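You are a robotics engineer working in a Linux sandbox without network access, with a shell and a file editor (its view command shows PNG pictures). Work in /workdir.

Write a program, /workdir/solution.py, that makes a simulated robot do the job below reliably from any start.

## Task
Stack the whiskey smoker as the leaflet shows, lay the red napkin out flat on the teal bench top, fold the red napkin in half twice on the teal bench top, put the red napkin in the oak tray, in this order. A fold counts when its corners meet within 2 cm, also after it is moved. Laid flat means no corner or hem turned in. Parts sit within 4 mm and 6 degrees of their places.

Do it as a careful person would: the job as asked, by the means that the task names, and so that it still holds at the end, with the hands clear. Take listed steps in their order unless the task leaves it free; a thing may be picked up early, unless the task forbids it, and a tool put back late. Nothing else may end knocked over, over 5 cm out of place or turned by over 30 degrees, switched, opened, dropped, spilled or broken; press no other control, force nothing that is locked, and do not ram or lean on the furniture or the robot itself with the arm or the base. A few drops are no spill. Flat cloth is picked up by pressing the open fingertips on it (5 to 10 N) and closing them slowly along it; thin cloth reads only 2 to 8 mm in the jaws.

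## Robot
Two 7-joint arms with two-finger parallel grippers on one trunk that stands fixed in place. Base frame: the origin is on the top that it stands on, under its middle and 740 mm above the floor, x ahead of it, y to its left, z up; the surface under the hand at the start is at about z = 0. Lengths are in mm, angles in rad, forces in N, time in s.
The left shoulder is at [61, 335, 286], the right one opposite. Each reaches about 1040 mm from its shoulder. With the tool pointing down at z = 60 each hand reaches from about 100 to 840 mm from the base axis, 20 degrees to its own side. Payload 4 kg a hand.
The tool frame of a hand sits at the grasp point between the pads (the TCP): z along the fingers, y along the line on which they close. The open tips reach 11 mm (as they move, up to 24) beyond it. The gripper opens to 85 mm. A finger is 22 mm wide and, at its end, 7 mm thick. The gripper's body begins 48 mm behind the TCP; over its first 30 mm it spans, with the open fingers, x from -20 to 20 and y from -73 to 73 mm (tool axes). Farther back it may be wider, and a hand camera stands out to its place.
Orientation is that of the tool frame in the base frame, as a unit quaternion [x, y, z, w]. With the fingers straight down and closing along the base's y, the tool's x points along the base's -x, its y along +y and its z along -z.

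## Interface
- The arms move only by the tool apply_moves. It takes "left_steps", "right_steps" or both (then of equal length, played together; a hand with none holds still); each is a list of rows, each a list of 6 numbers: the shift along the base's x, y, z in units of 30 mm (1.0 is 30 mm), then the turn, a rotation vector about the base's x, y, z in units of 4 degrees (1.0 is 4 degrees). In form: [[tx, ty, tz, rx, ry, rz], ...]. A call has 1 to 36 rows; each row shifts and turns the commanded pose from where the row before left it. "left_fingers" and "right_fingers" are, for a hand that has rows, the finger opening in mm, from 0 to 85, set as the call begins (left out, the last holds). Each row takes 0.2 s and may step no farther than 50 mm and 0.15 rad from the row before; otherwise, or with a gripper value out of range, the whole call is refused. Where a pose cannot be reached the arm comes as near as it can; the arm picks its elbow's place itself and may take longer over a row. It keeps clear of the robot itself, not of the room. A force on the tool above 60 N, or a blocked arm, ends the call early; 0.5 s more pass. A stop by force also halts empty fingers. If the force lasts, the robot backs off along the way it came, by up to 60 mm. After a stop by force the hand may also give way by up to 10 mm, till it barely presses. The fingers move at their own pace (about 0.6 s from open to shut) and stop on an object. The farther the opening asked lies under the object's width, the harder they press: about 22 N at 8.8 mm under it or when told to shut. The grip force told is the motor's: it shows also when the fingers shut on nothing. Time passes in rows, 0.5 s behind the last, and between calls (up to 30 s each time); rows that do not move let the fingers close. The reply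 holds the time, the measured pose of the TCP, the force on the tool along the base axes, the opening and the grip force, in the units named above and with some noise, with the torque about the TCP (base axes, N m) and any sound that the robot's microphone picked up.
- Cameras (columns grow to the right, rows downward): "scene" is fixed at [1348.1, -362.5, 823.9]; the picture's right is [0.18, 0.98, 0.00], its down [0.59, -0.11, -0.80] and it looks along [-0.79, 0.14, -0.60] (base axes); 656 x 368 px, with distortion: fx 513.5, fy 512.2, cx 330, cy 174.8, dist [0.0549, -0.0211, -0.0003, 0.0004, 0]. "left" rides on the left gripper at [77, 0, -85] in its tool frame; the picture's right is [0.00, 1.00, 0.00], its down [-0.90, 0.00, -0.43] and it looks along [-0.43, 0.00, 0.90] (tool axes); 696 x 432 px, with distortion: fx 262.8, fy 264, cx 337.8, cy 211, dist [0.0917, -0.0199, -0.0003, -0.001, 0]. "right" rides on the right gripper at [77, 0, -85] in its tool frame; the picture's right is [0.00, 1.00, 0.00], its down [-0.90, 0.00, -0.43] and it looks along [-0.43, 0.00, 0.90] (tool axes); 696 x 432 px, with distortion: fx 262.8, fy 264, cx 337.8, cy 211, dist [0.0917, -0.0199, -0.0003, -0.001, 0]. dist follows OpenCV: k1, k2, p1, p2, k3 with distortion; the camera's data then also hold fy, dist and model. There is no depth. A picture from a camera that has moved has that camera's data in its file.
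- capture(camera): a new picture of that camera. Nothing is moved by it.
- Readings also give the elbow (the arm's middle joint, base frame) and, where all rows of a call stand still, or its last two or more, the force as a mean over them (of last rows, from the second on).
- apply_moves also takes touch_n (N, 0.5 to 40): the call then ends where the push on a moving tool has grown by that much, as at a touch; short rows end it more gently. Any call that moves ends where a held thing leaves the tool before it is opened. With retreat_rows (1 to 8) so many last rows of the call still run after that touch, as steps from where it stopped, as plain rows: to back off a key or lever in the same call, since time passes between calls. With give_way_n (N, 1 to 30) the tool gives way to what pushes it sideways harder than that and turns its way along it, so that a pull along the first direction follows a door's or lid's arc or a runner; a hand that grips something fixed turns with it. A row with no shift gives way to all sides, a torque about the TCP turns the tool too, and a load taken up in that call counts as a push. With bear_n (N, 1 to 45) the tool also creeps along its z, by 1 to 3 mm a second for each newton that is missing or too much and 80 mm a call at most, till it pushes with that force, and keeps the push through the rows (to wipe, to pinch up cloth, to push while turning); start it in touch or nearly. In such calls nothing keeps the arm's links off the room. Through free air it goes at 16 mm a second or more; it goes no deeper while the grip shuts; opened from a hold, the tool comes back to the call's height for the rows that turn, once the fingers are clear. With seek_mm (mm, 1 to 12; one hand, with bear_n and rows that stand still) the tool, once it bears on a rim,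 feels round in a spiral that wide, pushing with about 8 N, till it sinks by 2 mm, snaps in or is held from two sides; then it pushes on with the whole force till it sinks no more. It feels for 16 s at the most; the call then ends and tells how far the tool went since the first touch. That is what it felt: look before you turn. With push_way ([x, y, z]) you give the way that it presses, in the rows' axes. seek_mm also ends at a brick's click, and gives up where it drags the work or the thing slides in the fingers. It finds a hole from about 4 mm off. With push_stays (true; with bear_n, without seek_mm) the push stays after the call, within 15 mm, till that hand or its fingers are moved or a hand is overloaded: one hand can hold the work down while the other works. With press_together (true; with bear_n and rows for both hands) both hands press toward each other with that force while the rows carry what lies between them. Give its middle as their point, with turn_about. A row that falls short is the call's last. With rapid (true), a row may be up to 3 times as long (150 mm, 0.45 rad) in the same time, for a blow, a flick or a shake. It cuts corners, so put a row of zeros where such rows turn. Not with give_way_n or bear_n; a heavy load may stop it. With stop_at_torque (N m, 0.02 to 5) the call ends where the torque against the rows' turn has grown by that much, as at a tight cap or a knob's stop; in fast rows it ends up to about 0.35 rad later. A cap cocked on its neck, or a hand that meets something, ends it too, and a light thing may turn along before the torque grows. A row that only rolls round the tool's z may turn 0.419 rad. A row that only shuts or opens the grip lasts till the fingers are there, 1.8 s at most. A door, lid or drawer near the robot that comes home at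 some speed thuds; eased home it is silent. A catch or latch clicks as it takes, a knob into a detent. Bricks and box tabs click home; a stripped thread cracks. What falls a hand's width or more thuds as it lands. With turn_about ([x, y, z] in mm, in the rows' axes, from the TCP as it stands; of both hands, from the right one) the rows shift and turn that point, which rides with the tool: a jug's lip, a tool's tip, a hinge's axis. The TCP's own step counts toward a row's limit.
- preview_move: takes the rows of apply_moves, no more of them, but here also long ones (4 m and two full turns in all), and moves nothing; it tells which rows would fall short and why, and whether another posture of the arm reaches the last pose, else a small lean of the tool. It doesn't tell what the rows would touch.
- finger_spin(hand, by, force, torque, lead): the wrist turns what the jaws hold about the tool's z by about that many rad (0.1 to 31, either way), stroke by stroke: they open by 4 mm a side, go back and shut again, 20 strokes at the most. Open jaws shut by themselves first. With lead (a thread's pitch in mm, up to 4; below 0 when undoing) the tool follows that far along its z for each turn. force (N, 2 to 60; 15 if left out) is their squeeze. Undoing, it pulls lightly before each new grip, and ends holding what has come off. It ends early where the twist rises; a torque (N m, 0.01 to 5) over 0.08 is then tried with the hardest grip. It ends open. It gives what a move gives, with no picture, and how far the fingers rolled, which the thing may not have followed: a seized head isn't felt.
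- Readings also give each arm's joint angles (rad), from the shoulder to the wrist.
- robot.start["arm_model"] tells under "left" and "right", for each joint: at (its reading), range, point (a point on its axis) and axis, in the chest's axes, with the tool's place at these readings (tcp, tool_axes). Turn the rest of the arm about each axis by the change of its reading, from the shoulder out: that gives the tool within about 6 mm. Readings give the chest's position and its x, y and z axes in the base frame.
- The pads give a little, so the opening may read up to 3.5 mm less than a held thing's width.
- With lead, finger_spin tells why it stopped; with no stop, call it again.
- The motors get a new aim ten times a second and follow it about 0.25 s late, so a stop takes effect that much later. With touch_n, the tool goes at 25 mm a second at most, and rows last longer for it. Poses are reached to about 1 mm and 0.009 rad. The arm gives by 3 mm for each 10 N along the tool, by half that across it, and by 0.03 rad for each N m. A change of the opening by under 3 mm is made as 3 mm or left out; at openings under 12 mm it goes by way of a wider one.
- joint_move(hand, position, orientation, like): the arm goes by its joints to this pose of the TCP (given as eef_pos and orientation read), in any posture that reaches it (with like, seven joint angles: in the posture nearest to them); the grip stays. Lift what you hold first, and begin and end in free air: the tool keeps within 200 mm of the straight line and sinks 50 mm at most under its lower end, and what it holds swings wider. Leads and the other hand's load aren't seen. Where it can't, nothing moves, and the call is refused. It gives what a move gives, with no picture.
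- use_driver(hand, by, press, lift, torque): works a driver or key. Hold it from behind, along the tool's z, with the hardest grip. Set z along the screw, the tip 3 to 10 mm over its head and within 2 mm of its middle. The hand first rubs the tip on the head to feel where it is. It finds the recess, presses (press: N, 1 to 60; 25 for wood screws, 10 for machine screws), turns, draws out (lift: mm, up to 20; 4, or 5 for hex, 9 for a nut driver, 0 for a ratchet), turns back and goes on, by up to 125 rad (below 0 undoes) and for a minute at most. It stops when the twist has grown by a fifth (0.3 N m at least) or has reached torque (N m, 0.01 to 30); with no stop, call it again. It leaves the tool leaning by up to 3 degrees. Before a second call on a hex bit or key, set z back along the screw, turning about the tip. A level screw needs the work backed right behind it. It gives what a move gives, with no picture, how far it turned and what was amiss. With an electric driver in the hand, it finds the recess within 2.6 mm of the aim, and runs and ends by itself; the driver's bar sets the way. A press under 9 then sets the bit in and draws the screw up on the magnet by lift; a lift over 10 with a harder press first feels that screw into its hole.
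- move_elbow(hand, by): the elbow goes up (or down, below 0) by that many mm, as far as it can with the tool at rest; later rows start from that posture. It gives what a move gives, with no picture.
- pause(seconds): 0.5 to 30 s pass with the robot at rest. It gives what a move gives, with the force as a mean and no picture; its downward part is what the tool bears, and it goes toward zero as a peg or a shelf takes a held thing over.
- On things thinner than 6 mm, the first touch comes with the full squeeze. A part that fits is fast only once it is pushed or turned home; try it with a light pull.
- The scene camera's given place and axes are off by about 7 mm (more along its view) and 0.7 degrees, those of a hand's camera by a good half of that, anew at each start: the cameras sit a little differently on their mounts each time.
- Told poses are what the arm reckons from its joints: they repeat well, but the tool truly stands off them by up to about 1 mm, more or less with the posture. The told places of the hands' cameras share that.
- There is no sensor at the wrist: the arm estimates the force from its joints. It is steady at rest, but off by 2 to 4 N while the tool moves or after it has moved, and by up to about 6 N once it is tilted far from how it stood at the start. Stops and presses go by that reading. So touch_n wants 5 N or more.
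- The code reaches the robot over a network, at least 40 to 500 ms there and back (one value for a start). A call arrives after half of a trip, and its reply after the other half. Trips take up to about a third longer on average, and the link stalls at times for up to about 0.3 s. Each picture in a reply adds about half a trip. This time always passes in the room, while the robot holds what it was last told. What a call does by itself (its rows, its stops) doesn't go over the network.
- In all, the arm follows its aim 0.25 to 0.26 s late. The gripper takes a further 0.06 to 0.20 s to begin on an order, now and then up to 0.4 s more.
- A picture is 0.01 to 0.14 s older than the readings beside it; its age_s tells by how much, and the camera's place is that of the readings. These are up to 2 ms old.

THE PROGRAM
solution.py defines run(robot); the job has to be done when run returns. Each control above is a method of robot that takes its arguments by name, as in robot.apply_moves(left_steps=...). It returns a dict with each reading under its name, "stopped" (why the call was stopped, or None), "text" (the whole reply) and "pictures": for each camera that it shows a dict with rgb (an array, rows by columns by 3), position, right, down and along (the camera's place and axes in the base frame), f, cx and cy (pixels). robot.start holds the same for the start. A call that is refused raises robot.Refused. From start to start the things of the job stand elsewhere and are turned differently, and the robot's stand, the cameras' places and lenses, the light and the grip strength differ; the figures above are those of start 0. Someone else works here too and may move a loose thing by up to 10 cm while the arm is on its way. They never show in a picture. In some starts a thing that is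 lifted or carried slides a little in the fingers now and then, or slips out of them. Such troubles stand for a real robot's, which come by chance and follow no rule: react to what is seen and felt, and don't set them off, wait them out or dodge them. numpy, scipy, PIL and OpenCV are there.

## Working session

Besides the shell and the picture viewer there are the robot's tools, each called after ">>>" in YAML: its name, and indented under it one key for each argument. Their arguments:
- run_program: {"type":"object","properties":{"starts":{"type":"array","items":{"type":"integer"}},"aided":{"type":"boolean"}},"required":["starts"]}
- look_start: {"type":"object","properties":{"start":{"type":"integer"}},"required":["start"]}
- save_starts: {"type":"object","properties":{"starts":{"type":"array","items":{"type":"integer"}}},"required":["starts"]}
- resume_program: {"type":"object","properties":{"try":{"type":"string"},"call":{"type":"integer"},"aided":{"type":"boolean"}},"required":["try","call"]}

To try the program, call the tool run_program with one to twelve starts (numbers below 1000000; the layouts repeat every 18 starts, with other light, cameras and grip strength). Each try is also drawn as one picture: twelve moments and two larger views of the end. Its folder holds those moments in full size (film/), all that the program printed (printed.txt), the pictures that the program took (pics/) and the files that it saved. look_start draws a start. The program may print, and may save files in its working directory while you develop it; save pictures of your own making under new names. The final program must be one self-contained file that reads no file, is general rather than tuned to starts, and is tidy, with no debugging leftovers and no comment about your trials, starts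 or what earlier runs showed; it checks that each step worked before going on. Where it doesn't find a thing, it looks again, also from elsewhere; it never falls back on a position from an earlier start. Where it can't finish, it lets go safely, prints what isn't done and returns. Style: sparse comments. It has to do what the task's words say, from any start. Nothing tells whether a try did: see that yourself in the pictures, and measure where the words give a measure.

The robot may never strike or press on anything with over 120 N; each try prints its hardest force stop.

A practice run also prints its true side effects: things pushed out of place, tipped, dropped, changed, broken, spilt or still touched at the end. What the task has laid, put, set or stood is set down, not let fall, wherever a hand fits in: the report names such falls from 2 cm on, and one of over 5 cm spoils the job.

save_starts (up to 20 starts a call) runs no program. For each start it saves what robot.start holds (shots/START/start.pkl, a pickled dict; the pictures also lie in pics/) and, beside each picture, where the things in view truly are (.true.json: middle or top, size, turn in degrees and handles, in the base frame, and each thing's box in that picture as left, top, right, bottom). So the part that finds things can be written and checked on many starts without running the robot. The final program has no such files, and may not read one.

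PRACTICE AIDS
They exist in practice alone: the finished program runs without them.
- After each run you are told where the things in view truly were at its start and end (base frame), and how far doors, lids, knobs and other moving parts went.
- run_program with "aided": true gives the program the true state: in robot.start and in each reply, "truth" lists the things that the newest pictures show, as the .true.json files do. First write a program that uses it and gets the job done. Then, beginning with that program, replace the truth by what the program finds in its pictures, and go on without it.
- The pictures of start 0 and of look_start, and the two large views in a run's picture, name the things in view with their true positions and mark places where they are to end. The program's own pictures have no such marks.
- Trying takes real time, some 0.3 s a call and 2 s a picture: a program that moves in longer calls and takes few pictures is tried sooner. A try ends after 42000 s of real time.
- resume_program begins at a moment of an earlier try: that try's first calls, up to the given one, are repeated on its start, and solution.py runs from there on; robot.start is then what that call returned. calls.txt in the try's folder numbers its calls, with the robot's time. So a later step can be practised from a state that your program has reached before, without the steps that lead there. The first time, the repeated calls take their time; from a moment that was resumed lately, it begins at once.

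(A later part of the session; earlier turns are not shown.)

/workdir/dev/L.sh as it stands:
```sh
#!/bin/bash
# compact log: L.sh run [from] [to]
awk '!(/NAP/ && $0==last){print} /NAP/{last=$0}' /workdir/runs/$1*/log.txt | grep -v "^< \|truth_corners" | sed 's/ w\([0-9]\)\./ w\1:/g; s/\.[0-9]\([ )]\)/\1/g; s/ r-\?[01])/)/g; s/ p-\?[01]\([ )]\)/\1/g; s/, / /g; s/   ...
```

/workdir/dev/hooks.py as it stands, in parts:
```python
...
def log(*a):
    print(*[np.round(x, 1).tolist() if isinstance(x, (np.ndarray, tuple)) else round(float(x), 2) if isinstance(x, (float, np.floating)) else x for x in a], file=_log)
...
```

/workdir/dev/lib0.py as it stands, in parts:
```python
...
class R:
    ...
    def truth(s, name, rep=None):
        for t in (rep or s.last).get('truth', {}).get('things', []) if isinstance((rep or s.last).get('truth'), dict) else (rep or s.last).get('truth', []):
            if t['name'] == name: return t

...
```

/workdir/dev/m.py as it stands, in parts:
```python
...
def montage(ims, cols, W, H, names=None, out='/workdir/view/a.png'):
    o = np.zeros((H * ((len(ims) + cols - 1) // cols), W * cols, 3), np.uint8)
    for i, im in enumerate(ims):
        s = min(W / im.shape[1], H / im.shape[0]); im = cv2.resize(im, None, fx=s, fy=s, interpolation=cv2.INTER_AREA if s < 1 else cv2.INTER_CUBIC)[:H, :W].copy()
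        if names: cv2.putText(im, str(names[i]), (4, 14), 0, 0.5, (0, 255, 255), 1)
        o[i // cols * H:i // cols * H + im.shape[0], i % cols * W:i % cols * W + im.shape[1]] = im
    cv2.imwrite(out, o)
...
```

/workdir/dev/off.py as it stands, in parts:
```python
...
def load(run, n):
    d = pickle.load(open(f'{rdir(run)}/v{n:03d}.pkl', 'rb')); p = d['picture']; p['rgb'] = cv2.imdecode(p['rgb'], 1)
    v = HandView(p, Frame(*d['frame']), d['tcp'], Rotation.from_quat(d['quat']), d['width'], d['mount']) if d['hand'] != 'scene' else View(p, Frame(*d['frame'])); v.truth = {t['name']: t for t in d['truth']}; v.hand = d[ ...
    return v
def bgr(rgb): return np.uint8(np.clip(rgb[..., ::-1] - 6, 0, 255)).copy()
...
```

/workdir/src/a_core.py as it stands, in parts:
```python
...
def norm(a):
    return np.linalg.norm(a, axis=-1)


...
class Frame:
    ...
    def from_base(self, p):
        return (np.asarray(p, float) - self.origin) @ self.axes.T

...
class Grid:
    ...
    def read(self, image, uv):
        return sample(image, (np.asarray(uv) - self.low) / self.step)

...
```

View /workdir/view/a.png

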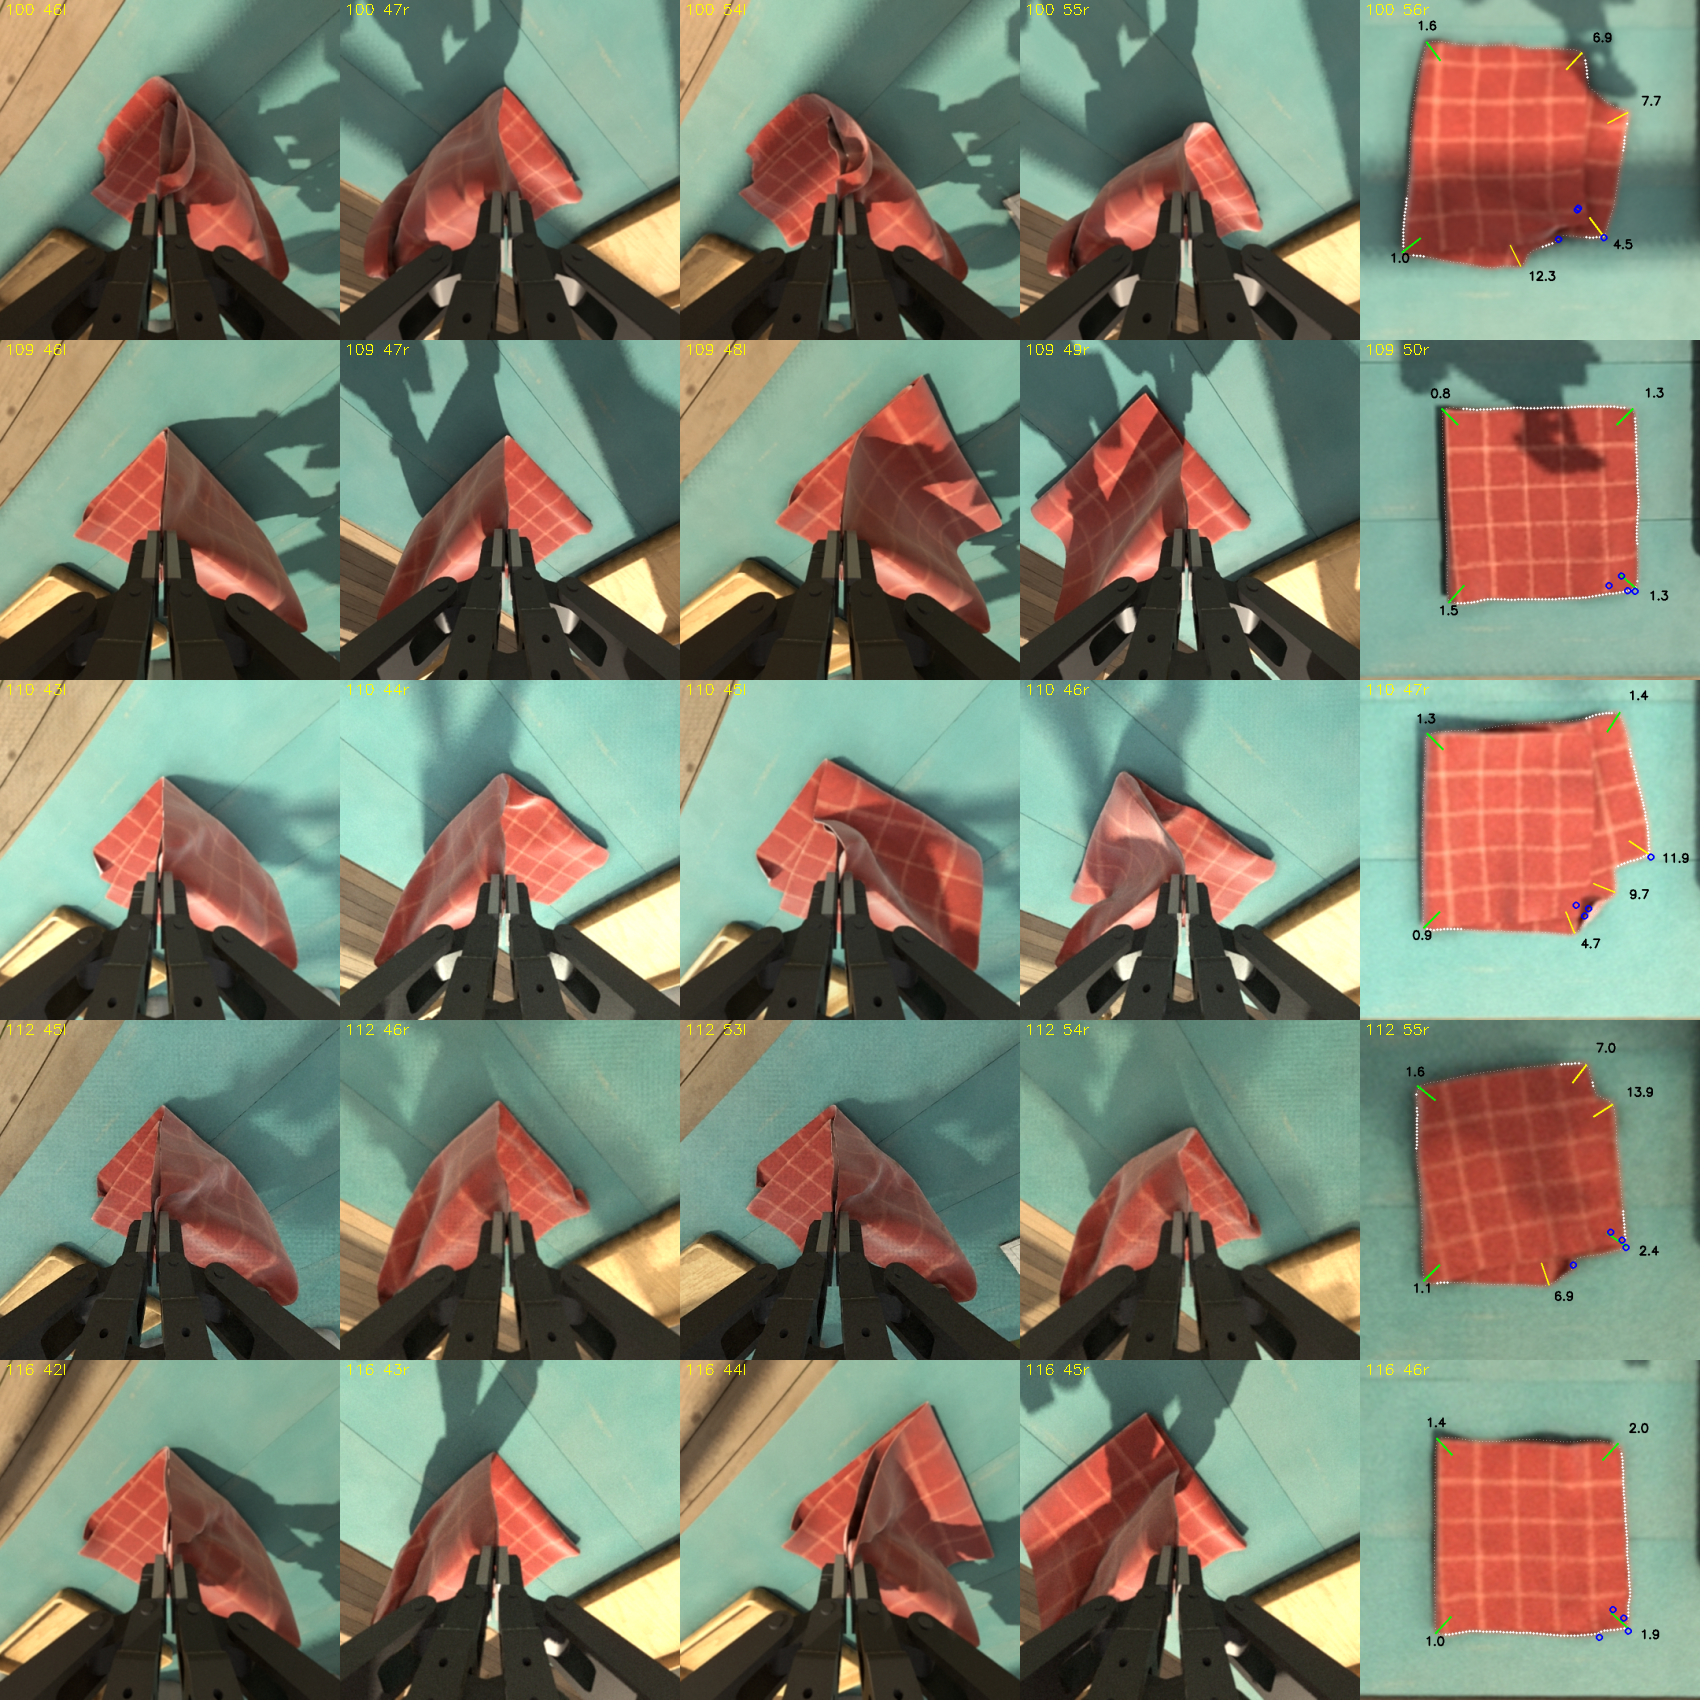

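```bash
cd /workdir; dev/L.sh 037_start116 | awk '/> stow/{f=1} f' | head -40;  dev/L.sh 037_start109 | awk '/v050/{f=1} f' | head -50; cd dev;  python3 - <<'E'
from off import *
ims=[];names=[]
for run,ns in (('116',(48,49,50,51,52)),('109',(52,53,54,55,56))):
    for n in ns:
        v=load('037_start'+run,n)
        ims.append(bgr(v.rgb*1.1)[:, 130:562])
        names.append(run+' '+str(n)+v.hand[0])
montage(ims,5,340,340,names)
E
```

```text
> stow
 #192 t341 l(249 -29 330 h90 p-5) w85 g0 Fz-1 r(-230 -60 329 h135) w85 g0 Fz3  
 l47 #194 t345 l(115 118 95 h137 r7) w54 g0 Fz-0 r(-229 -59 329 h135) w85 g0 Fz3  
> lift_layers left -223.62 4
> pinch left -223.62 [54 42 7]
 l48  cloth v048 area 0.12 whole 0 (126 127 f2)
 #196 t347 l(117 118 27 h136 r7) w54 g0 Fz0  
 #197 t348 l(116 117 24 h137 r7) w54 g2 Fz7 B 
 #198 t349 l(96 99 26 h136 r7) w3:6 g2 Fz6  
 #199 t350 l(96 99 26 h136 r7) w2:3 g30 Fz4  
 #200 t352 l(73 77 83 h136) w2:3 g31 Fz-0  
 l49  cloth v049 area 0.09 whole 0 (113 106 f9) (96 125 f5)
  NAP [[114 109 1] [77 75 59] [80 71 75] [97 125 5]] open 0.25 top 75.0
 #202 t354 l(96 99 33 h136) w2:3 g31 Fz-0  
 #203 t355 l(96 98 33 h136) w32 g0 Fz-1  
 #204 t356 l(96 98 66 h136) w32 g0 Fz-0  
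 #205 t360 l(115 116 36 h136) w0:0 g23 Fz-0  
 #206 t361 l(115 117 110 h136) w0:0 g22 Fz-0  
 #207 t362 l(117 118 95 h136 r7) w53 g0 Fz-1  
> pinch left -223.62 [54 42 9]
 l50  cloth v050 area 0.11 whole 0 (121 125 f2)
  NAP [[114 111 1] [106 103 2] [122 126 1] [98 127 2]] open 0.27 top 20.0
 #209 t364 l(113 115 29 h131 r9) w53 g0 Fz-0  
 #210 t366 l(113 115 24 h131 r9) w54 g1 Fz5 B 
 #211 t367 l(93 94 26 h130 r9) w3:6 g8 Fz6  
 #212 t369 l(93 94 26 h130 r9) w2:3 g31 Fz3  
 #213 t370 l(74 69 83 h131) w2:3 g31 Fz-1  
 l51  cloth v051 area 0.03 whole 0 
  NAP [[80 67 58] [78 67 58] [73 71 68] [63 91 57]] open 0.21 top 79.0
 #215 t372 l(93 94 44 h131) w2:3 g31 Fz1  
 #216 t380 l(343 -53 161 h45) w2:3 g30 Fz-1  
 #217 t382 l(263 27 44 h45) w2:3 g31 Fz-0  
 #218 t384 l(263 27 44 h45) w32 g0 Fz-0  
 #219 t385 l(262 27 72 h45) w32 g0 Fz-0  
 #220 t388 l(244 45 41 h45) w0:0 g22 Fz-1  
 #221 t389 l(245 46 110 h45) w0:0 g22 Fz-1  
 #222 t392 l(247 -28 330 h90 p-5) w85 g0 Fz0 r(-229 -60 330 h135) w85 g0 Fz3  
 l52 #224 t394 l(248 20 399 h90 p-5) w85 g0 Fz0 r(-229 -60 329 h135) w85 g0 Fz3  
 l53 #226 t396 l(248 -59 440 h90 p-5) w85 g0 Fz-1 r(-230 -59 329 h135) w85 g0 Fz3  
 l54 #228 t397 l(248 -59 440 h90 p-5) w85 g0 Fz-1  
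 r50  cloth v050 area 0.26 whole 1 (131 -50 f1) (134 110 f1) (-31 122 f1) (-37 -49 f0)
  NAP [[126 111 1] [121 98 4] [133 112 5] [110 107 4]] open 0.26 top 22.0
box [168 168 15] [([132.0 -53.0] 6) ([133.0 113.0] 4) ([-32.0 120.0] 1) ([-38.0 -48.0] 2)]
> stow
 #225 t428 l(248 -28 330 h90 p-5) w84 g0 Fz-1 r(-230 -60 330 h135) w85 g0 Fz1  
 l51 #227 t432 l(121 102 94 h136 r7) w54 g0 Fz0 r(-229 -60 330 h135) w85 g0 Fz-0  
> lift_layers left -223.86 4
> pinch left -223.86 [54 42 7]
 l52  cloth v052 area 0.13 whole 0 (136 110 f1)
 #229 t435 l(125 102 28 h142 r7) w54 g0 Fz0  
 #230 t436 l(124 101 23 h142 r7) w54 g0 Fz3 B 
 #231 t437 l(103 86 26 h142 r7) w4:3 g1 Fz6  
 #232 t438 l(103 85 26 h142 r7) w2:0 g42 Fz4  
 #233 t440 l(79 65 82 h142) w2:0 g43 Fz0  
 l53  cloth v053 area 0.05 whole 0 (118 99 f5) (44 61 f9)
  NAP [[115 100 6] [80 64 58] [74 72 75] [103 100 6]] open 0.24 top 75.0
 #235 t443 l(102 85 34 h142) w2:0 g43 Fz-0  
 #236 t444 l(102 85 34 h142) w32 g0 Fz-0  
 #237 t445 l(103 86 66 h142) w32 g0 Fz0  
 #238 t448 l(122 101 37 h142) w0:0 g33 Fz-1  
 #239 t449 l(123 101 110 h142) w0:0 g33 Fz2  
 #240 t451 l(126 103 95 h136 r7) w54 g0 Fz0  
> pinch left -223.86 [54 42 9]
 l54  cloth v054 area 0.11 whole 0 (131 109 f0)
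  NAP [[115 102 1] [112 93 2] [131 111 1] [103 100 3]] open 0.26 top 19.0
 #242 t454 l(122 101 29 h135 r9) w54 g0 Fz0  
 #243 t455 l(122 100 24 h135 r9) w54 g1 Fz5 B 
 #244 t457 l(100 83 26 h135 r9) w4:3 g0 Fz7  
 #245 t458 l(100 83 26 h135 r9) w2:0 g43 Fz5  
 #246 t459 l(77 62 83 h135) w2:0 g43 Fz0  
 l55  cloth v055 area 0.09 whole 0 (111 93 f11)
  NAP [[107 94 6] [77 63 59] [77 63 67] [96 93 6]] open 0.25 top 78.0
 #248 t461 l(100 84 34 h135) w2:0 g43 Fz1  
 #249 t463 l(100 84 34 h135) w32 g0 Fz1  
 #250 t464 l(100 84 65 h135) w32 g0 Fz-1  
 #251 t468 l(121 101 36 h135) w0:0 g34 Fz-1  
 #252 t469 l(120 102 111 h135) w0:0 g33 Fz1  
 #253 t470 l(122 101 94 h136 r8) w54 g0 Fz1  
> pinch left -223.86 [54.0 42.0 5.5]
 l56  cloth v056 area 0.11 whole 0 (122 107 f1)
  NAP [[109 96 1] [115 101 1] [119 105 1] [97 93 2]] open 0.27 top 19.0
 #255 t472 l(113 98 26 h133 r6) w54 g0 Fz0  
 #256 t474 l(112 96 22 h133 r6) w54 g1 Fz7 B 
 #257 t475 l(91 78 26 h132 r6) w3:6 g2 Fz7  
 #258 t476 l(91 78 26 h132 r6) w2:0 g43 Fz6  
 #259 t478 l(70 56 82 h133) w2:0 g43 Fz1  
 l57  cloth v057 area 0.09 whole 0 (103 87 f11)
  NAP [[100 88 4] [72 56 58] [75 52 68] [88 85 5]] open 0.25 top 74.0
 #261 t480 l(92 78 33 h132) w2:0 g43 Fz1  
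 #262 t481 l(92 78 33 h132) w32 g0 Fz1  
```

View /workdir/view/a.png

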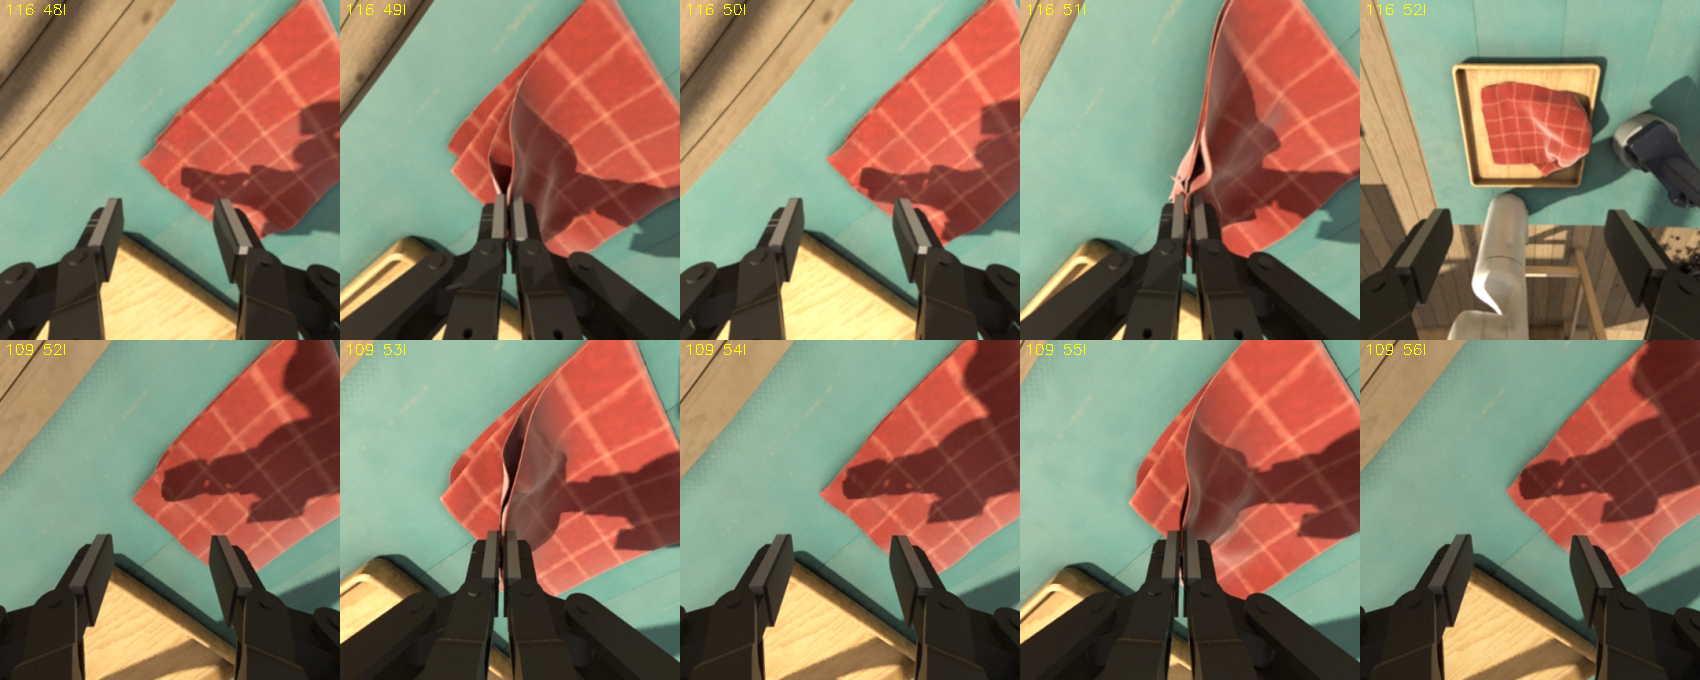

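```bash
cd /workdir; ls runs/035_start37/film runs/037_start116/film | tr '\n' ' '; dev/L.sh 035 | tail -22; cd dev; python3 - <<'E'
from off import *
ims=[];names=[]
for f in sorted(glob.glob('/workdir/runs/035_start37/film/*'))[-8:]:
    im=cv2.imread(f); ims.append(im); names.append(f[-12:]); 
print(im.shape)
n=len(glob.glob('/workdir/runs/035_start37/v*.pkl'))
for k in (n-2,n-1,n): ims.append(bgr(load('035_start37',k).rgb)); names.append(str(k))
montage(ims,4,460,300,names)
E
```

```text
runs/035_start37/film: 00_156s.png 01_167s.png 02_177s.png 03_189s.png 04_200s.png 05_211s.png 06_238s.png 07_252s.png 08_267s.png 09_283s.png 10_300s.png 11_311s.png  runs/037_start116/film: 00_0s.png 01_26s.png 02_50s.png 03_72s.png 04_96s.png 05_114s.png 06_145s.png 07_174s.png 08_217s.png 09_279s.png 10_326s.png 11_398s.png > stow
 #71 t283 l(122 74 95 h141 r7) w54 g0 Fz-1 r(-230 -60 329 h135) w84 g0 Fz-2  
> lift_layers left -218.96 4
> pinch left -218.96 [54 42 7]
 l22  cloth v022 area 0.13 whole 0 (138 79 f5) (113 98 f7)
 #73 t285 l(129 70 28 h141 r7) w54 g0 Fz-0  
 #74 t286 l(128 70 23 h141 r7) w54 g0 Fz4 B 
 #75 t287 l(107 54 25 h141 r7) w5:3 g3 Fz5  
 #76 t288 l(106 53 25 h141 r7) w4:8 g3 Fz4  
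 #77 t290 l(82 32 83 h141) w2:7 g26 Fz-1  
 l23  cloth v023 area 0.05 whole 0 
  NAP [[79 36 77] [82 33 68] [66 45 86] [72 57 72]] open 0.23 top 86.0
 #79 t292 l(106 53 44 h141) w2:7 g26 Fz-1  
 #80 t300 l(332 -36 146 h45) w2:7 g26 Fz-1  
 #81 t302 l(263 32 44 h45) w2:7 g26 Fz-0  
 #82 t303 l(263 32 45 h45) w31 g0 Fz-0  
 #83 t304 l(262 32 71 h45) w31 g0 Fz-1  
 #84 t307 l(245 50 42 h45) w0:0 g21 Fz-2  
 #85 t308 l(245 50 110 h45) w0:0 g20 Fz-2  
stow True
 l24 #87 t310 l(250 39 300 h90) w0:0 g21 Fz-2  
  NAP [[239 51 13] [242 47 11] [222 28 14] [222 30 7]] open 0.28 top 24.0
(400, 640, 3)
```

View /workdir/view/a.png

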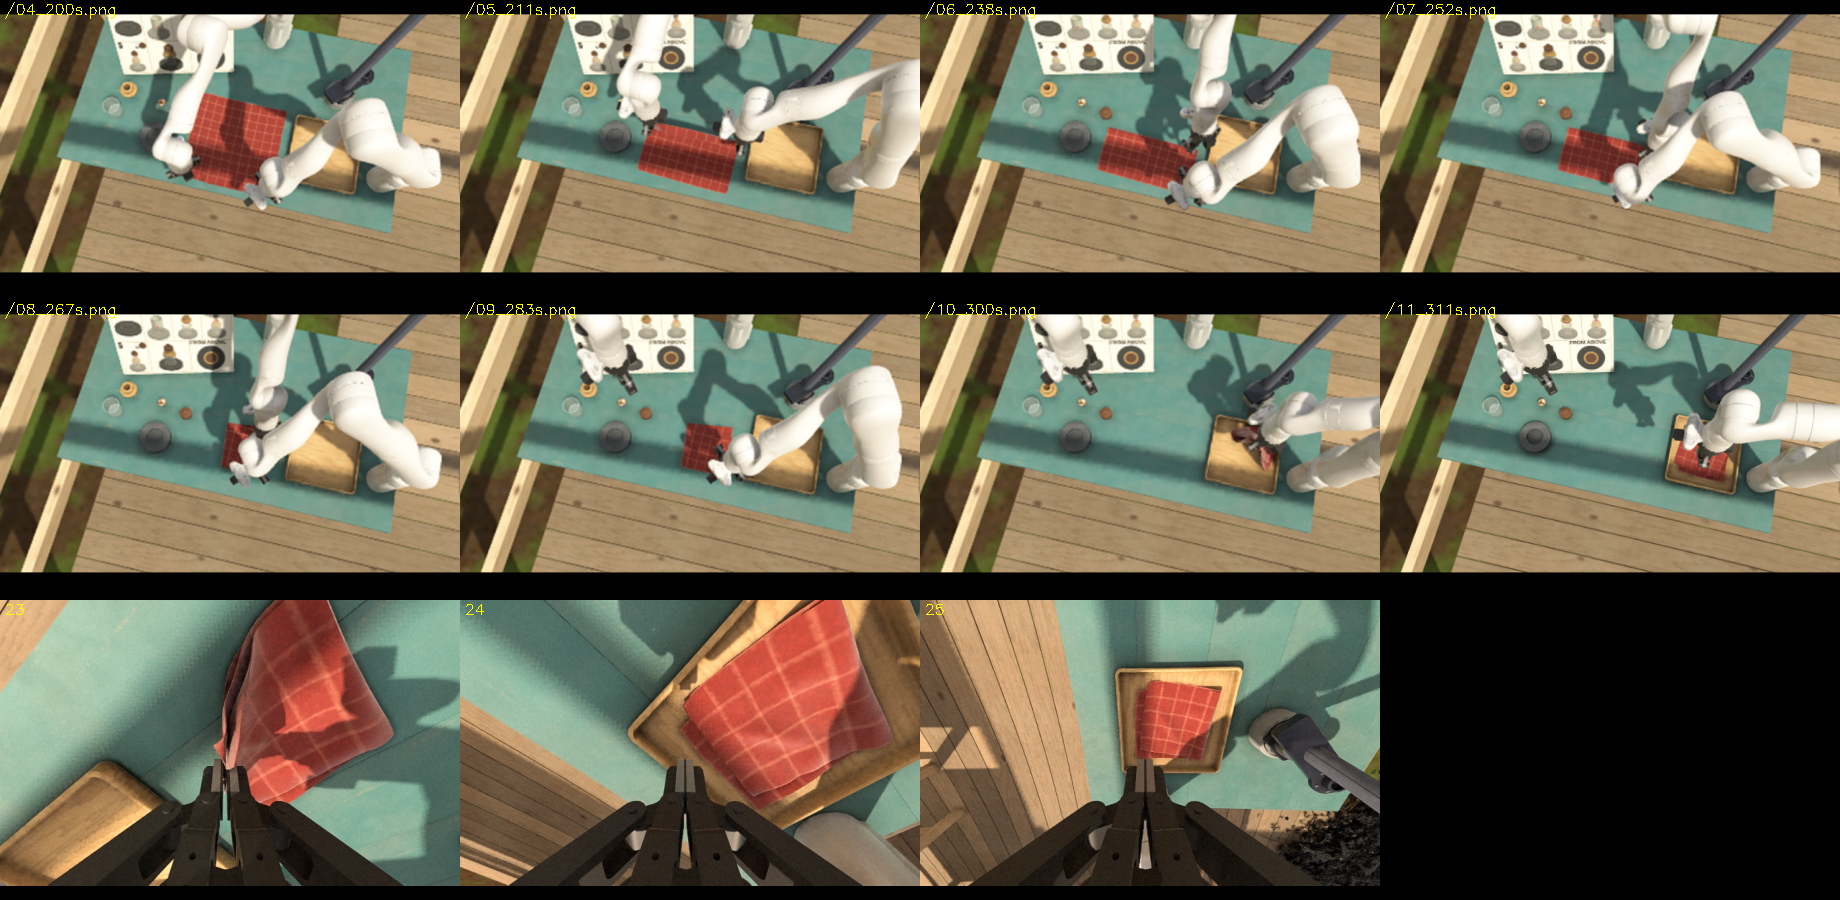

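```bash
cd /workdir; python3 - <<'E'
import pickle,glob,numpy as np
f=sorted(glob.glob('shots/*/start.pkl'))[0]; d=pickle.load(open(f,'rb'))
for h in ('left','right'):
    m=d['arm_model'][h]; print(h, m.keys()); print(np.round(np.degrees(m['range']))); print(np.round(m['point'])); print(np.round(m['axis'],2))
E
cat dev/S.py; sed -n 140,200p src/d_stack.py
```

```text
left dict_keys(['at', 'range', 'point', 'axis', 'slides', 'tcp', 'tool_axes'])
[[-175.  175.]
 [-126.  126.]
 [-175.  175.]
 [   2.  145.]
 [-175.  175.]
 [-117.  117.]
 [-175.  175.]]
[[  60.  330. -128.]
 [  61.  335.    0.]
 [ 195.  313.  161.]
 [ 323.  280.  325.]
 [ 466.  129.  313.]
 [ 541.   54.  306.]
 [ 541.   54.  138.]]
[[ 0.    0.   -1.  ]
 [ 0.21  0.98  0.  ]
 [ 0.63 -0.13  0.77]
 [ 0.63  0.67 -0.4 ]
 [ 0.71 -0.7  -0.07]
 [ 0.71  0.71 -0.  ]
 [-0.   -0.   -1.  ]]
right dict_keys(['at', 'range', 'point', 'axis', 'slides', 'tcp', 'tool_axes'])
[[-175.  175.]
 [-126.  126.]
 [-175.  175.]
 [   2.  145.]
 [-175.  175.]
 [-117.  117.]
 [-175.  175.]]
[[  60. -330. -128.]
 [  60. -335.    0.]
 [ 142. -346.  194.]
 [ 228. -345.  386.]
 [ 386. -473.  338.]
 [ 465. -540.  315.]
 [ 465. -540.  148.]]
[[ 0.    0.    1.  ]
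 [ 0.05  1.    0.  ]
 [-0.39  0.02 -0.92]
 [ 0.59  0.77 -0.23]
 [-0.74  0.63  0.22]
 [ 0.65  0.76 -0.  ]
 [-0.    0.    1.  ]]
"""S.py run : compact story of the napkin phase"""
import sys, re, glob, numpy as np
for d in sorted(sum((glob.glob(f'/workdir/runs/{a}*') for a in sys.argv[1:]), [])):
    out = []; t = 0; lines = open(d + '/log.txt').read().split('\n'); nap = None; mode = ''
    for i, l in enumerate(lines):
        m = re.match(r' #(\d+) t(\d+)', l)
        if m:
            t = int(m[2])
            if 'blocked' in l or 'limit' in l or 'left the' in l: out.append('!%s#%s' % ('blk' if 'blocked' in l else 'F' if 'limit' in l else 'slip', m[1]))
        if l.startswith('STACKED'): out.append('S%d#%s' % (t, l.split()[-1]))
        m = re.match(r'\s+look \w+ v0*(\d+) (overview|look_at_tray)', l)
        if m and i + 2 < len(lines) and 'NAP' in lines[i + 2]:
            k = np.array(eval(re.search(r'\[\[.*\]\]', lines[i + 2])[0])); o = float(re.search(r'open (\S+)', lines[i + 2])[1])
            D = np.linalg.norm(k[:, None] - k, axis=-1)
            s = 'v%s:%d' % (m[1], o * 100)
            if mode == 'f1': s += '(%d,%d)' % tuple(np.sort(np.sort(D, 1)[:, 1])[[0, -1]])
            if mode in ('f2', 'st'): s += '(%d)' % D.max()
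            out.append(s)
        m = re.match(r'> (trail|smooth|fold|stow|recover|lay_flat)', l)
        if m:
            w = m[1]
            if w == 'fold':
                w = 'F2' if mode == 'f1' and done else 'F1' if mode != 'f2' else 'F2'; mode = 'f1' if w == 'F1' else 'f2'
            if w == 'stow': mode = 'st'
            if w == 'lay_flat': mode = ''; w = '| L%d' % t
            out.append(w)
        m = re.match(r'< (fold|stow|take|lift_layers) (\w+)', l)
        if m:
            if m[1] == 'fold': done = m[2] == 'True'
            if m[2] != 'True': out.append('x' + m[1][:4])
    print(d.split('/')[-1].replace('_start', 's'), ' '.join(out), 'end', t)
        else:
            raise Failed('the right camera could not be calibrated')
        arms.mount['right'], self.places = mount, places
        overview.remount(mount)
        at = places[COASTER]
        toward = unit(arms.shoulder('left') - at)
        aside = at - 200 * toward + 170 * unit(arms.shoulder('right') - at)
        arms.travel(340, right=Pose(*aside, 340, arms.outward('right', aside) + 180))
        short = max(norm(arms.shoulder('left') - at) - 770, 0)
        for attempt in range(3):
            views = []
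            for gap, z, turn, pitch in ((150, 220, -70, 0), (110, 280, 0, 20), (90, 130, 0, 15), (150, 200, 60, 0)):
                spot = at + toward * (gap + short + 15 * attempt)
                arms.move(left=Pose(*spot, z, heading_of(toward) + turn, pitch))
                views.append(arms.look('left'))
            mount, _, error = fit_mount(views, places, known=True)
            if error < 1.0:
                break
            for part in PARTS:
                place, score = spot_part(views[1], part, Grid(places[part] - 170, places[part] + 170, 2.0))
                if score > 0.55 and norm(place - places[part]) > 25:
                    places[part] = place
        else:
            raise Failed('the left camera could not be calibrated')
        arms.mount['left'] = mount

    def settle_frame(self, overview):
        """Finds the front edge and the tray, and puts the origin where the napkin will lie flat."""
        arms, old = self.arms, self.arms.frame
        for shift in ((0, 0), (-60, 60), (60, 30)):
            arms.travel(330, left=Pose(110 + shift[0], 270 + shift[1], 400, 45, 5))
            view = arms.look('left')
            frame = find_front_edge([overview, view], old)
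            if frame is not None:
                view.frame = frame
                tray = find_tray(view, Grid((-700, -600), (900, -8), 2.0))
                view.frame = old
                if tray is not None:
                    break
        else:
            raise Failed('the bench or the tray was not found')
        origin = np.array([tray[:, 0].min() - 28 - HALF, -HALF - 22])
        arms.frame = Frame(frame.to_base(at_height(origin, 0))[:2], frame.yaw)
        self.tray, self.front = tray - origin, -origin[1]
        self.places = {part: arms.frame.from_base(old.to_base(at_height(place, 0)))[:2]
                       for part, place in self.places.items()}


class Stacker:
    hand = 'right'

    def __init__(self, arms, bench):
        self.arms, self.bench = arms, bench

    def stance(self, part, uv, foot, prefer=None):
        """The pose that grips a part there with the most room around the hand."""
        arms = self.arms
        outward = arms.outward(self.hand, uv)
        pitch = np.degrees(np.arcsin(np.clip((norm(uv - arms.shoulder(self.hand)) - 630) / 310, 0, 0.4)))
        if prefer is not None:
            pitch = prefer.pitch
```

```bash
cd /workdir; sed -n 200,360p src/d_stack.py; python3 - <<'E'
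import pickle,glob,numpy as np
for f in sorted(glob.glob('runs/037*/setup.pkl')):
    d=pickle.load(open(f,'rb')); b=np.array(d['back']); print(f[5:17], np.round(list(d['places'].values())[0]), np.round(d['tray'].min(0)), np.round(d['tray'].max(0)), 'back', np.round(np.interp([-250,-200,-150,-100,-50,0,50],*b)))
E
```

```text
            pitch = prefer.pitch
        z = foot + part.grip_tips + tip_reach(part.grip_width) * np.cos(np.radians(pitch)) + 0.19 * pitch
        skip = [part] + (self.bench.stacked if foot else [])
        poses = [Pose(*uv, z, outward + 180 + turn, pitch) for turn in range(-120, 121, 15)]
        return max(poses, key=lambda pose: min(self.bench.room(pose, self.opening(part), skip), 18)
                   - abs(pose.heading - outward - 180) / (30 if pitch < 3 else 8))

    @staticmethod
    def opening(part):
        return min(part.grip_width + 22, 85)

    def search(self, part):
        """Looks for a loose part from higher up, and from several sides if need be."""
        arms, last = self.arms, self.bench.places[part]
        for turn, z in ((180, 300), (90, 380), (270, 380)):
            spot = last + unit(arms.shoulder(self.hand) - last) * max(0, norm(last - arms.shoulder(self.hand)) - 560)
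            arms.travel(200, right=Pose(*spot, z, arms.outward(self.hand, spot) + turn, 8), fingers={self.hand: 85})
            view = arms.look(self.hand)
            grid = Grid(last - z, last + z, 2.0)
            place, score = spot_part(view, part, grid)
            place, share = fit_part(view, COASTER_RIM if part is COASTER else part, place, reach=10)
            if score > 0.55 and share > 0.35:
                self.bench.places[part] = place
                return
        raise Failed(f'the {part.name} was not found')

    def measure_top(self, pitch, as_seat=False):
        """Where the stack's uppermost part has its axis. The seat round the basket is the chimney's."""
        arms, bench = self.arms, self.bench
        top = bench.stacked[-1]
        shape = CHIMNEY._replace(edges=CHIMNEY.edges[1:]) if as_seat and top is BASKET else top
        for attempt in range(3):
            at = bench.places[COASTER]
            heading = arms.outward(self.hand, at) + 180 + (0, 50, -50)[attempt]
            arms.travel(top.seat + top.height + 70, right=Pose(*at, top.seat + top.height + 75, heading, pitch))
            view = arms.look(self.hand)
            base, share = fit_part(view, COASTER_RIM, at, reach=8)
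            if share > 0.35:
                centre, share = fit_part(view, shape, base, shape.seat, reach=5)
                bench.places[COASTER] = base
                if share > 0.45:
                    return centre
            else:
                self.search(COASTER)
        return None

    def pick(self, part):
        arms, bench = self.arms, self.bench
        clear = max(p.height + p.seat * (p in bench.stacked) for p in PARTS) + 50
        for _ in range(5):
            pose = self.stance(part, bench.places[part], 0)
            arms.travel(clear, right=pose._replace(z=part.height + 65), fingers={self.hand: self.opening(part)})
            place, share = fit_part(arms.look(self.hand), part, bench.places[part])
            if share < 0.45:
                self.search(part)
                continue
            bench.places[part] = place
            pose = pose._replace(u=place[0], v=place[1])
            arms.move(right=pose._replace(z=part.height + 32))
            if arms.glide({self.hand: [pose]}, 10, touch_n=9) and arms.pose(self.hand).z > pose.z + 3:
                continue
            arms.move(right=pose, within=1.3)
            arms.rest([self.hand], 3, max(part.grip_width - 12, 0))
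            if abs(arms.width(self.hand) - part.grip_width) < 4:
                held = arms.pose(self.hand)
                along = way(held.heading)
                return held, along * ((place - held[:2]) @ along)
            arms.rest([self.hand], 2, self.opening(part))
        raise Failed(f'the {part.name} could not be picked up')

    def set_down(self, pose, entry):
        """Lowers the held part; where it lands on a rim up to entry higher, feels for the seat. True if it is seated."""
        arms = self.arms
        if not arms.move(right=pose._replace(z=pose.z + entry + 6), within=1.0):
            return False
        for _ in range(3):
            stopped = arms.glide({self.hand: [pose._replace(z=pose.z - 6)]}, 4, touch_n=7)
            if not stopped or arms.pose(self.hand).z < pose.z + 2.5:
                break
            if entry and arms.pose(self.hand).z < pose.z + entry + 4:
                arms.rest([self.hand], 2, bear_n=8, seek_mm=5, push_way=[0, 0, -1])
                break
        return -5 < arms.pose(self.hand).z - pose.z < 2.5

    def make_room(self):
        """Pushes the coaster, with the glass in it, out of the napkin's way."""
        arms, bench = self.arms, self.bench
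        loose = [p for p in PARTS if p not in bench.stacked]

        def pusher(centre, ahead, gap):
            return Pose(*(centre - gap * ahead), tip_reach(50) + 6, heading_of(ahead))

        def cost(aim):
            line, start = np.linspace(at, aim, 20)[4:], pusher(at, unit(aim - at), 76)
            gap = min(norm(line - bench.places[p]).min() - p.radius - COASTER.radius for p in loose)
            stay = min(norm(aim - bench.places[p]) - p.radius - COASTER.radius for p in loose)
            return (0.2 * norm(aim - at) + max(aim[0] + HALF + 160, 0) + 20 * max(10 - gap, 0) + max(45 - stay, 0)
                    + 20 * max(8 - bench.room(start, 50, bench.stacked), 0)
                    + 500 * (not arms.can_head(self.hand, aim, start.heading, 20)))

        for _ in range(3):
            at = bench.places[COASTER]
            if at[0] < -HALF - 130:
                return
            aim = min(Grid((-HALF - 190, -80), (-HALF - 138, bench.front - 72), 8.0).uv.reshape(-1, 2), key=cost)
            ahead = unit(aim - at)
            start = pusher(at, ahead, 76)
            arms.travel(150, {self.hand: 50}, right=start._replace(z=70))
            arms.glide({self.hand: [start]}, 10, touch_n=8)
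            if arms.pose(self.hand).z < start.z + 6:
                arms.move(right=[pusher(aim, ahead, 63), pusher(aim, ahead, 80)], speed=10)
                bench.places[COASTER] = aim
            arms.move(right=arms.raised(self.hand, 150))
            self.measure_top(0)
        if bench.places[COASTER][0] > -HALF - 110:
            raise Failed('the coaster could not be moved aside')

    def holds(self, part):
        return self.arms.width(self.hand) > part.grip_width - 4

    def add(self, part):
        arms, bench = self.arms, self.bench
        under = bench.stacked[-1]
        entry = under.seat + under.height - part.seat
        for _ in range(5):
            aim = self.measure_top(self.stance(part, bench.places[part], 0).pitch, as_seat=True)
            if aim is None:
                raise Failed(f'the {under.name} is not in its place')
            held, offset = self.pick(part)
            pose = self.stance(part, aim, part.seat, held)
            offset = way(pose.heading) * (offset @ way(held.heading))
            pose = pose._replace(u=aim[0] - offset[0], v=aim[1] - offset[1], z=held.z + part.seat)
            height = held.z + max(part.seat + entry + 14, 50)
            if arms.travel(height, right=pose._replace(z=height)) and self.holds(part) and self.set_down(pose, entry):
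                released = arms.pose(self.hand)
                arms.rest([self.hand], 2, self.opening(part))
                bench.stacked.append(part)
                centre = self.measure_top(0)
                if centre is not None and norm(centre - bench.places[COASTER]) < (4.5 if part is BASKET else 3.5):
                    return
                bench.stacked.pop()
                arms.move(right=released._replace(z=height + 30))
                arms.glide({self.hand: [released]}, 10, touch_n=9)
                arms.rest([self.hand], 3, max(part.grip_width - 12, 0))
            if self.holds(part) and arms.travel(height, right=held._replace(z=held.z + 25)):
                arms.glide({self.hand: [held._replace(z=held.z - 6)]}, 5, touch_n=7)
                arms.rest([self.hand], 2, self.opening(part))
            else:
                self.search(part)
        raise Failed(f'the {part.name} could not be seated')

    def run(self):
        for part in PARTS[1:]:
            self.add(part)
            if part is GLASS:
                self.make_room()
037_start100 [-331.   48.] [ 196. -150.] [441.  96.] back [-194. -186. -180. -234. -334. -500. -500.]
037_start103 [-328.   58.] [ 196. -150.] [441.  96.] back [-246. -242. -272. -500. -500. -500. -500.]
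037_start104 [-328.   -1.] [ 196. -150.] [441.  94.] back [-272. -272. -272. -306. -500. -500. -500.]
037_start107 [-328.   89.] [ 196. -152.] [441.  94.] back [-190. -184. -178. -174. -210. -284. -500.]
037_start108 [-327.  105.] [ 196. -150.] [441.  96.] back [-250. -248. -274. -500. -500. -500. -500.]
037_start109 [-327.   40.] [ 196. -150.] [441.  96.] back [-224. -236. -250. -264. -292. -500. -500.]
037_start110 [-320.  -69.] [ 196. -150.] [441.  96.] back [-206. -206. -204. -232. -360. -500. -500.]
037_start112 [-326.  104.] [ 196. -150.] [441.  96.] back [-188. -190. -194. -254. -500. -500. -500.]
037_start116 [-331.   56.] [ 196. -152.] [441.  94.] back [-198. -194. -192. -282. -500. -500. -500.]
037_start117 [-328.   41.] [ 196. -148.] [441.  97.] back [-188. -174. -214. -318. -500. -500. -500.]
```

```bash
cd /workdir/dev; cat > t22.py <<'E'
from off import *
import re
for d in sorted(glob.glob('/workdir/runs/037_*')):
    run=d.split('/')[-1]; L=open(d+'/log.txt').read().split('\n'); cur=None
    for line in L:
        if line.startswith('> fold'): cur=[]
        m=re.match(r'\s*look (\w+) v(\d+) (\w+)',line)
        if m and cur is not None:
            cur.append((m[1],int(m[2]),m[3]))
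            if m[3]=='overview':
                lc=[c for c in cur if c[2]=='lower_corner']
                if lc and not any(c[2]=='lift_layers' for c in cur):
                    p=load(run,cur[0][1]); P=p.frame.from_base(p.truth['red napkin']['own_corners'])
                    v=load(run,lc[0][1]); C=v.frame.from_base(v.truth['red napkin']['own_corners']); w=load(run,lc[1][1])
                    lo=np.argsort(C[:,2])[:2]; lo=lo[np.argsort(C[lo,0])]; hi=[i for i in np.argsort(C[:,0]) if i not in lo]
                    ang=lambda a,b: round(np.degrees(np.arctan2((b-a)[1],(b-a)[0])),1)
                    print(run[-3:],cur[-1][1],'lower',lo,np.round(C[lo,:2].ravel()).astype(int),'mid',np.round(C[lo,:2].mean(0)),'len',round(norm(C[lo[0]]-C[lo[1]])),'ang',ang(*C[lo]),'| before mid',np.round(P[:,:2].mean(0)),'ang',ang(*P[hi]),'len',round(norm(P[hi[0]]-P[hi[1]])),'hands',round(norm(v.tcp-w.tcp)))
                cur=None
E
python3 t22.py; python3 - <<'E'
import cv2,glob
from off import *
fs=['037_start100/film','037_start110/film','037_start112/film','037_start104/film']
for f in fs: print(f,[x.split('/')[-1][3:-4] for x in sorted(glob.glob('/workdir/runs/'+f+'/*'))])
E
```

```text
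100 42 lower [0 1] [-190  142  136  163] mid [-27. 153.] len 327 ang 3.7 | before mid [-14.  -1.] ang 0.4 len 329 hands 285
103 38 lower [3 2] [-142  168  182  150] mid [ 20. 159.] len 324 ang -3.1 | before mid [ -7. -45.] ang -2.2 len 331 hands 293
103 58 lower [1 2] [-134  166  195  148] mid [ 31. 157.] len 329 ang -3.1 | before mid [ -6. -14.] ang -3.6 len 327 hands 288
103 69 lower [1 2] [-136  168  192  147] mid [ 28. 157.] len 328 ang -3.6 | before mid [-18.  -2.] ang -0.1 len 326 hands 284
104 37 lower [3 2] [-144  169  185  148] mid [ 20. 158.] len 330 ang -3.6 | before mid [ -5. -46.] ang -0.9 len 329 hands 290
104 66 lower [2 1] [-197  129  118  159] mid [-39. 144.] len 317 ang 5.3 | before mid [-23. -23.] ang 3.8 len 324 hands 288
107 40 lower [0 1] [-178  148  149  150] mid [-14. 149.] len 327 ang 0.5 | before mid [-14.   4.] ang 1.3 len 330 hands 289
108 36 lower [3 2] [-173  138  153  151] mid [-10. 144.] len 327 ang 2.2 | before mid [  1. -43.] ang -3.4 len 328 hands 289
108 58 lower [0 3] [-130  150  193  125] mid [ 31. 138.] len 324 ang -4.4 | before mid [-14. -14.] ang 0.2 len 328 hands 276
108 77 lower [1 2] [-161  147  167  145] mid [  3. 146.] len 328 ang -0.3 | before mid [ -8. -14.] ang -4.6 len 328 hands 285
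109 42 lower [0 1] [-194  141  135  164] mid [-29. 153.] len 330 ang 4.0 | before mid [-15.  -9.] ang 1.3 len 328 hands 286
110 39 lower [0 1] [-176  145  153  148] mid [-11. 147.] len 329 ang 0.6 | before mid [ -7. -13.] ang 0.6 len 325 hands 283
110 72 lower [3 0] [-162  129  155  143] mid [ -3. 136.] len 318 ang 2.6 | before mid [-40. -21.] ang 7.0 len 332 hands 285
112 41 lower [0 1] [-179  145  147  145] mid [-16. 145.] len 326 ang -0.0 | before mid [-24. -23.] ang 5.6 len 330 hands 286
116 38 lower [0 1] [-194  145  132  167] mid [-31. 156.] len 327 ang 3.9 | before mid [-26. -20.] ang 6.4 len 326 hands 279
117 65 lower [1 2] [-151  154  176  150] mid [ 12. 152.] len 327 ang -0.7 | before mid [-20.  -5.] ang -2.0 len 327 hands 272
037_start100/film ['0s', '18s', '49s', '79s', '107s', '127s', '159s', '190s', '239s', '282s', '355s', '401s']
037_start110/film ['0s', '31s', '59s', '99s', '124s', '159s', '199s', '252s', '323s', '450s', '558s', '681s']
037_start112/film ['0s', '28s', '52s', '72s', '97s', '126s', '158s', '200s', '252s', '304s', '384s', '470s']
037_start104/film ['0s', '27s', '61s', '86s', '108s', '136s', '185s', '238s', '299s', '376s', '509s', '624s']
```

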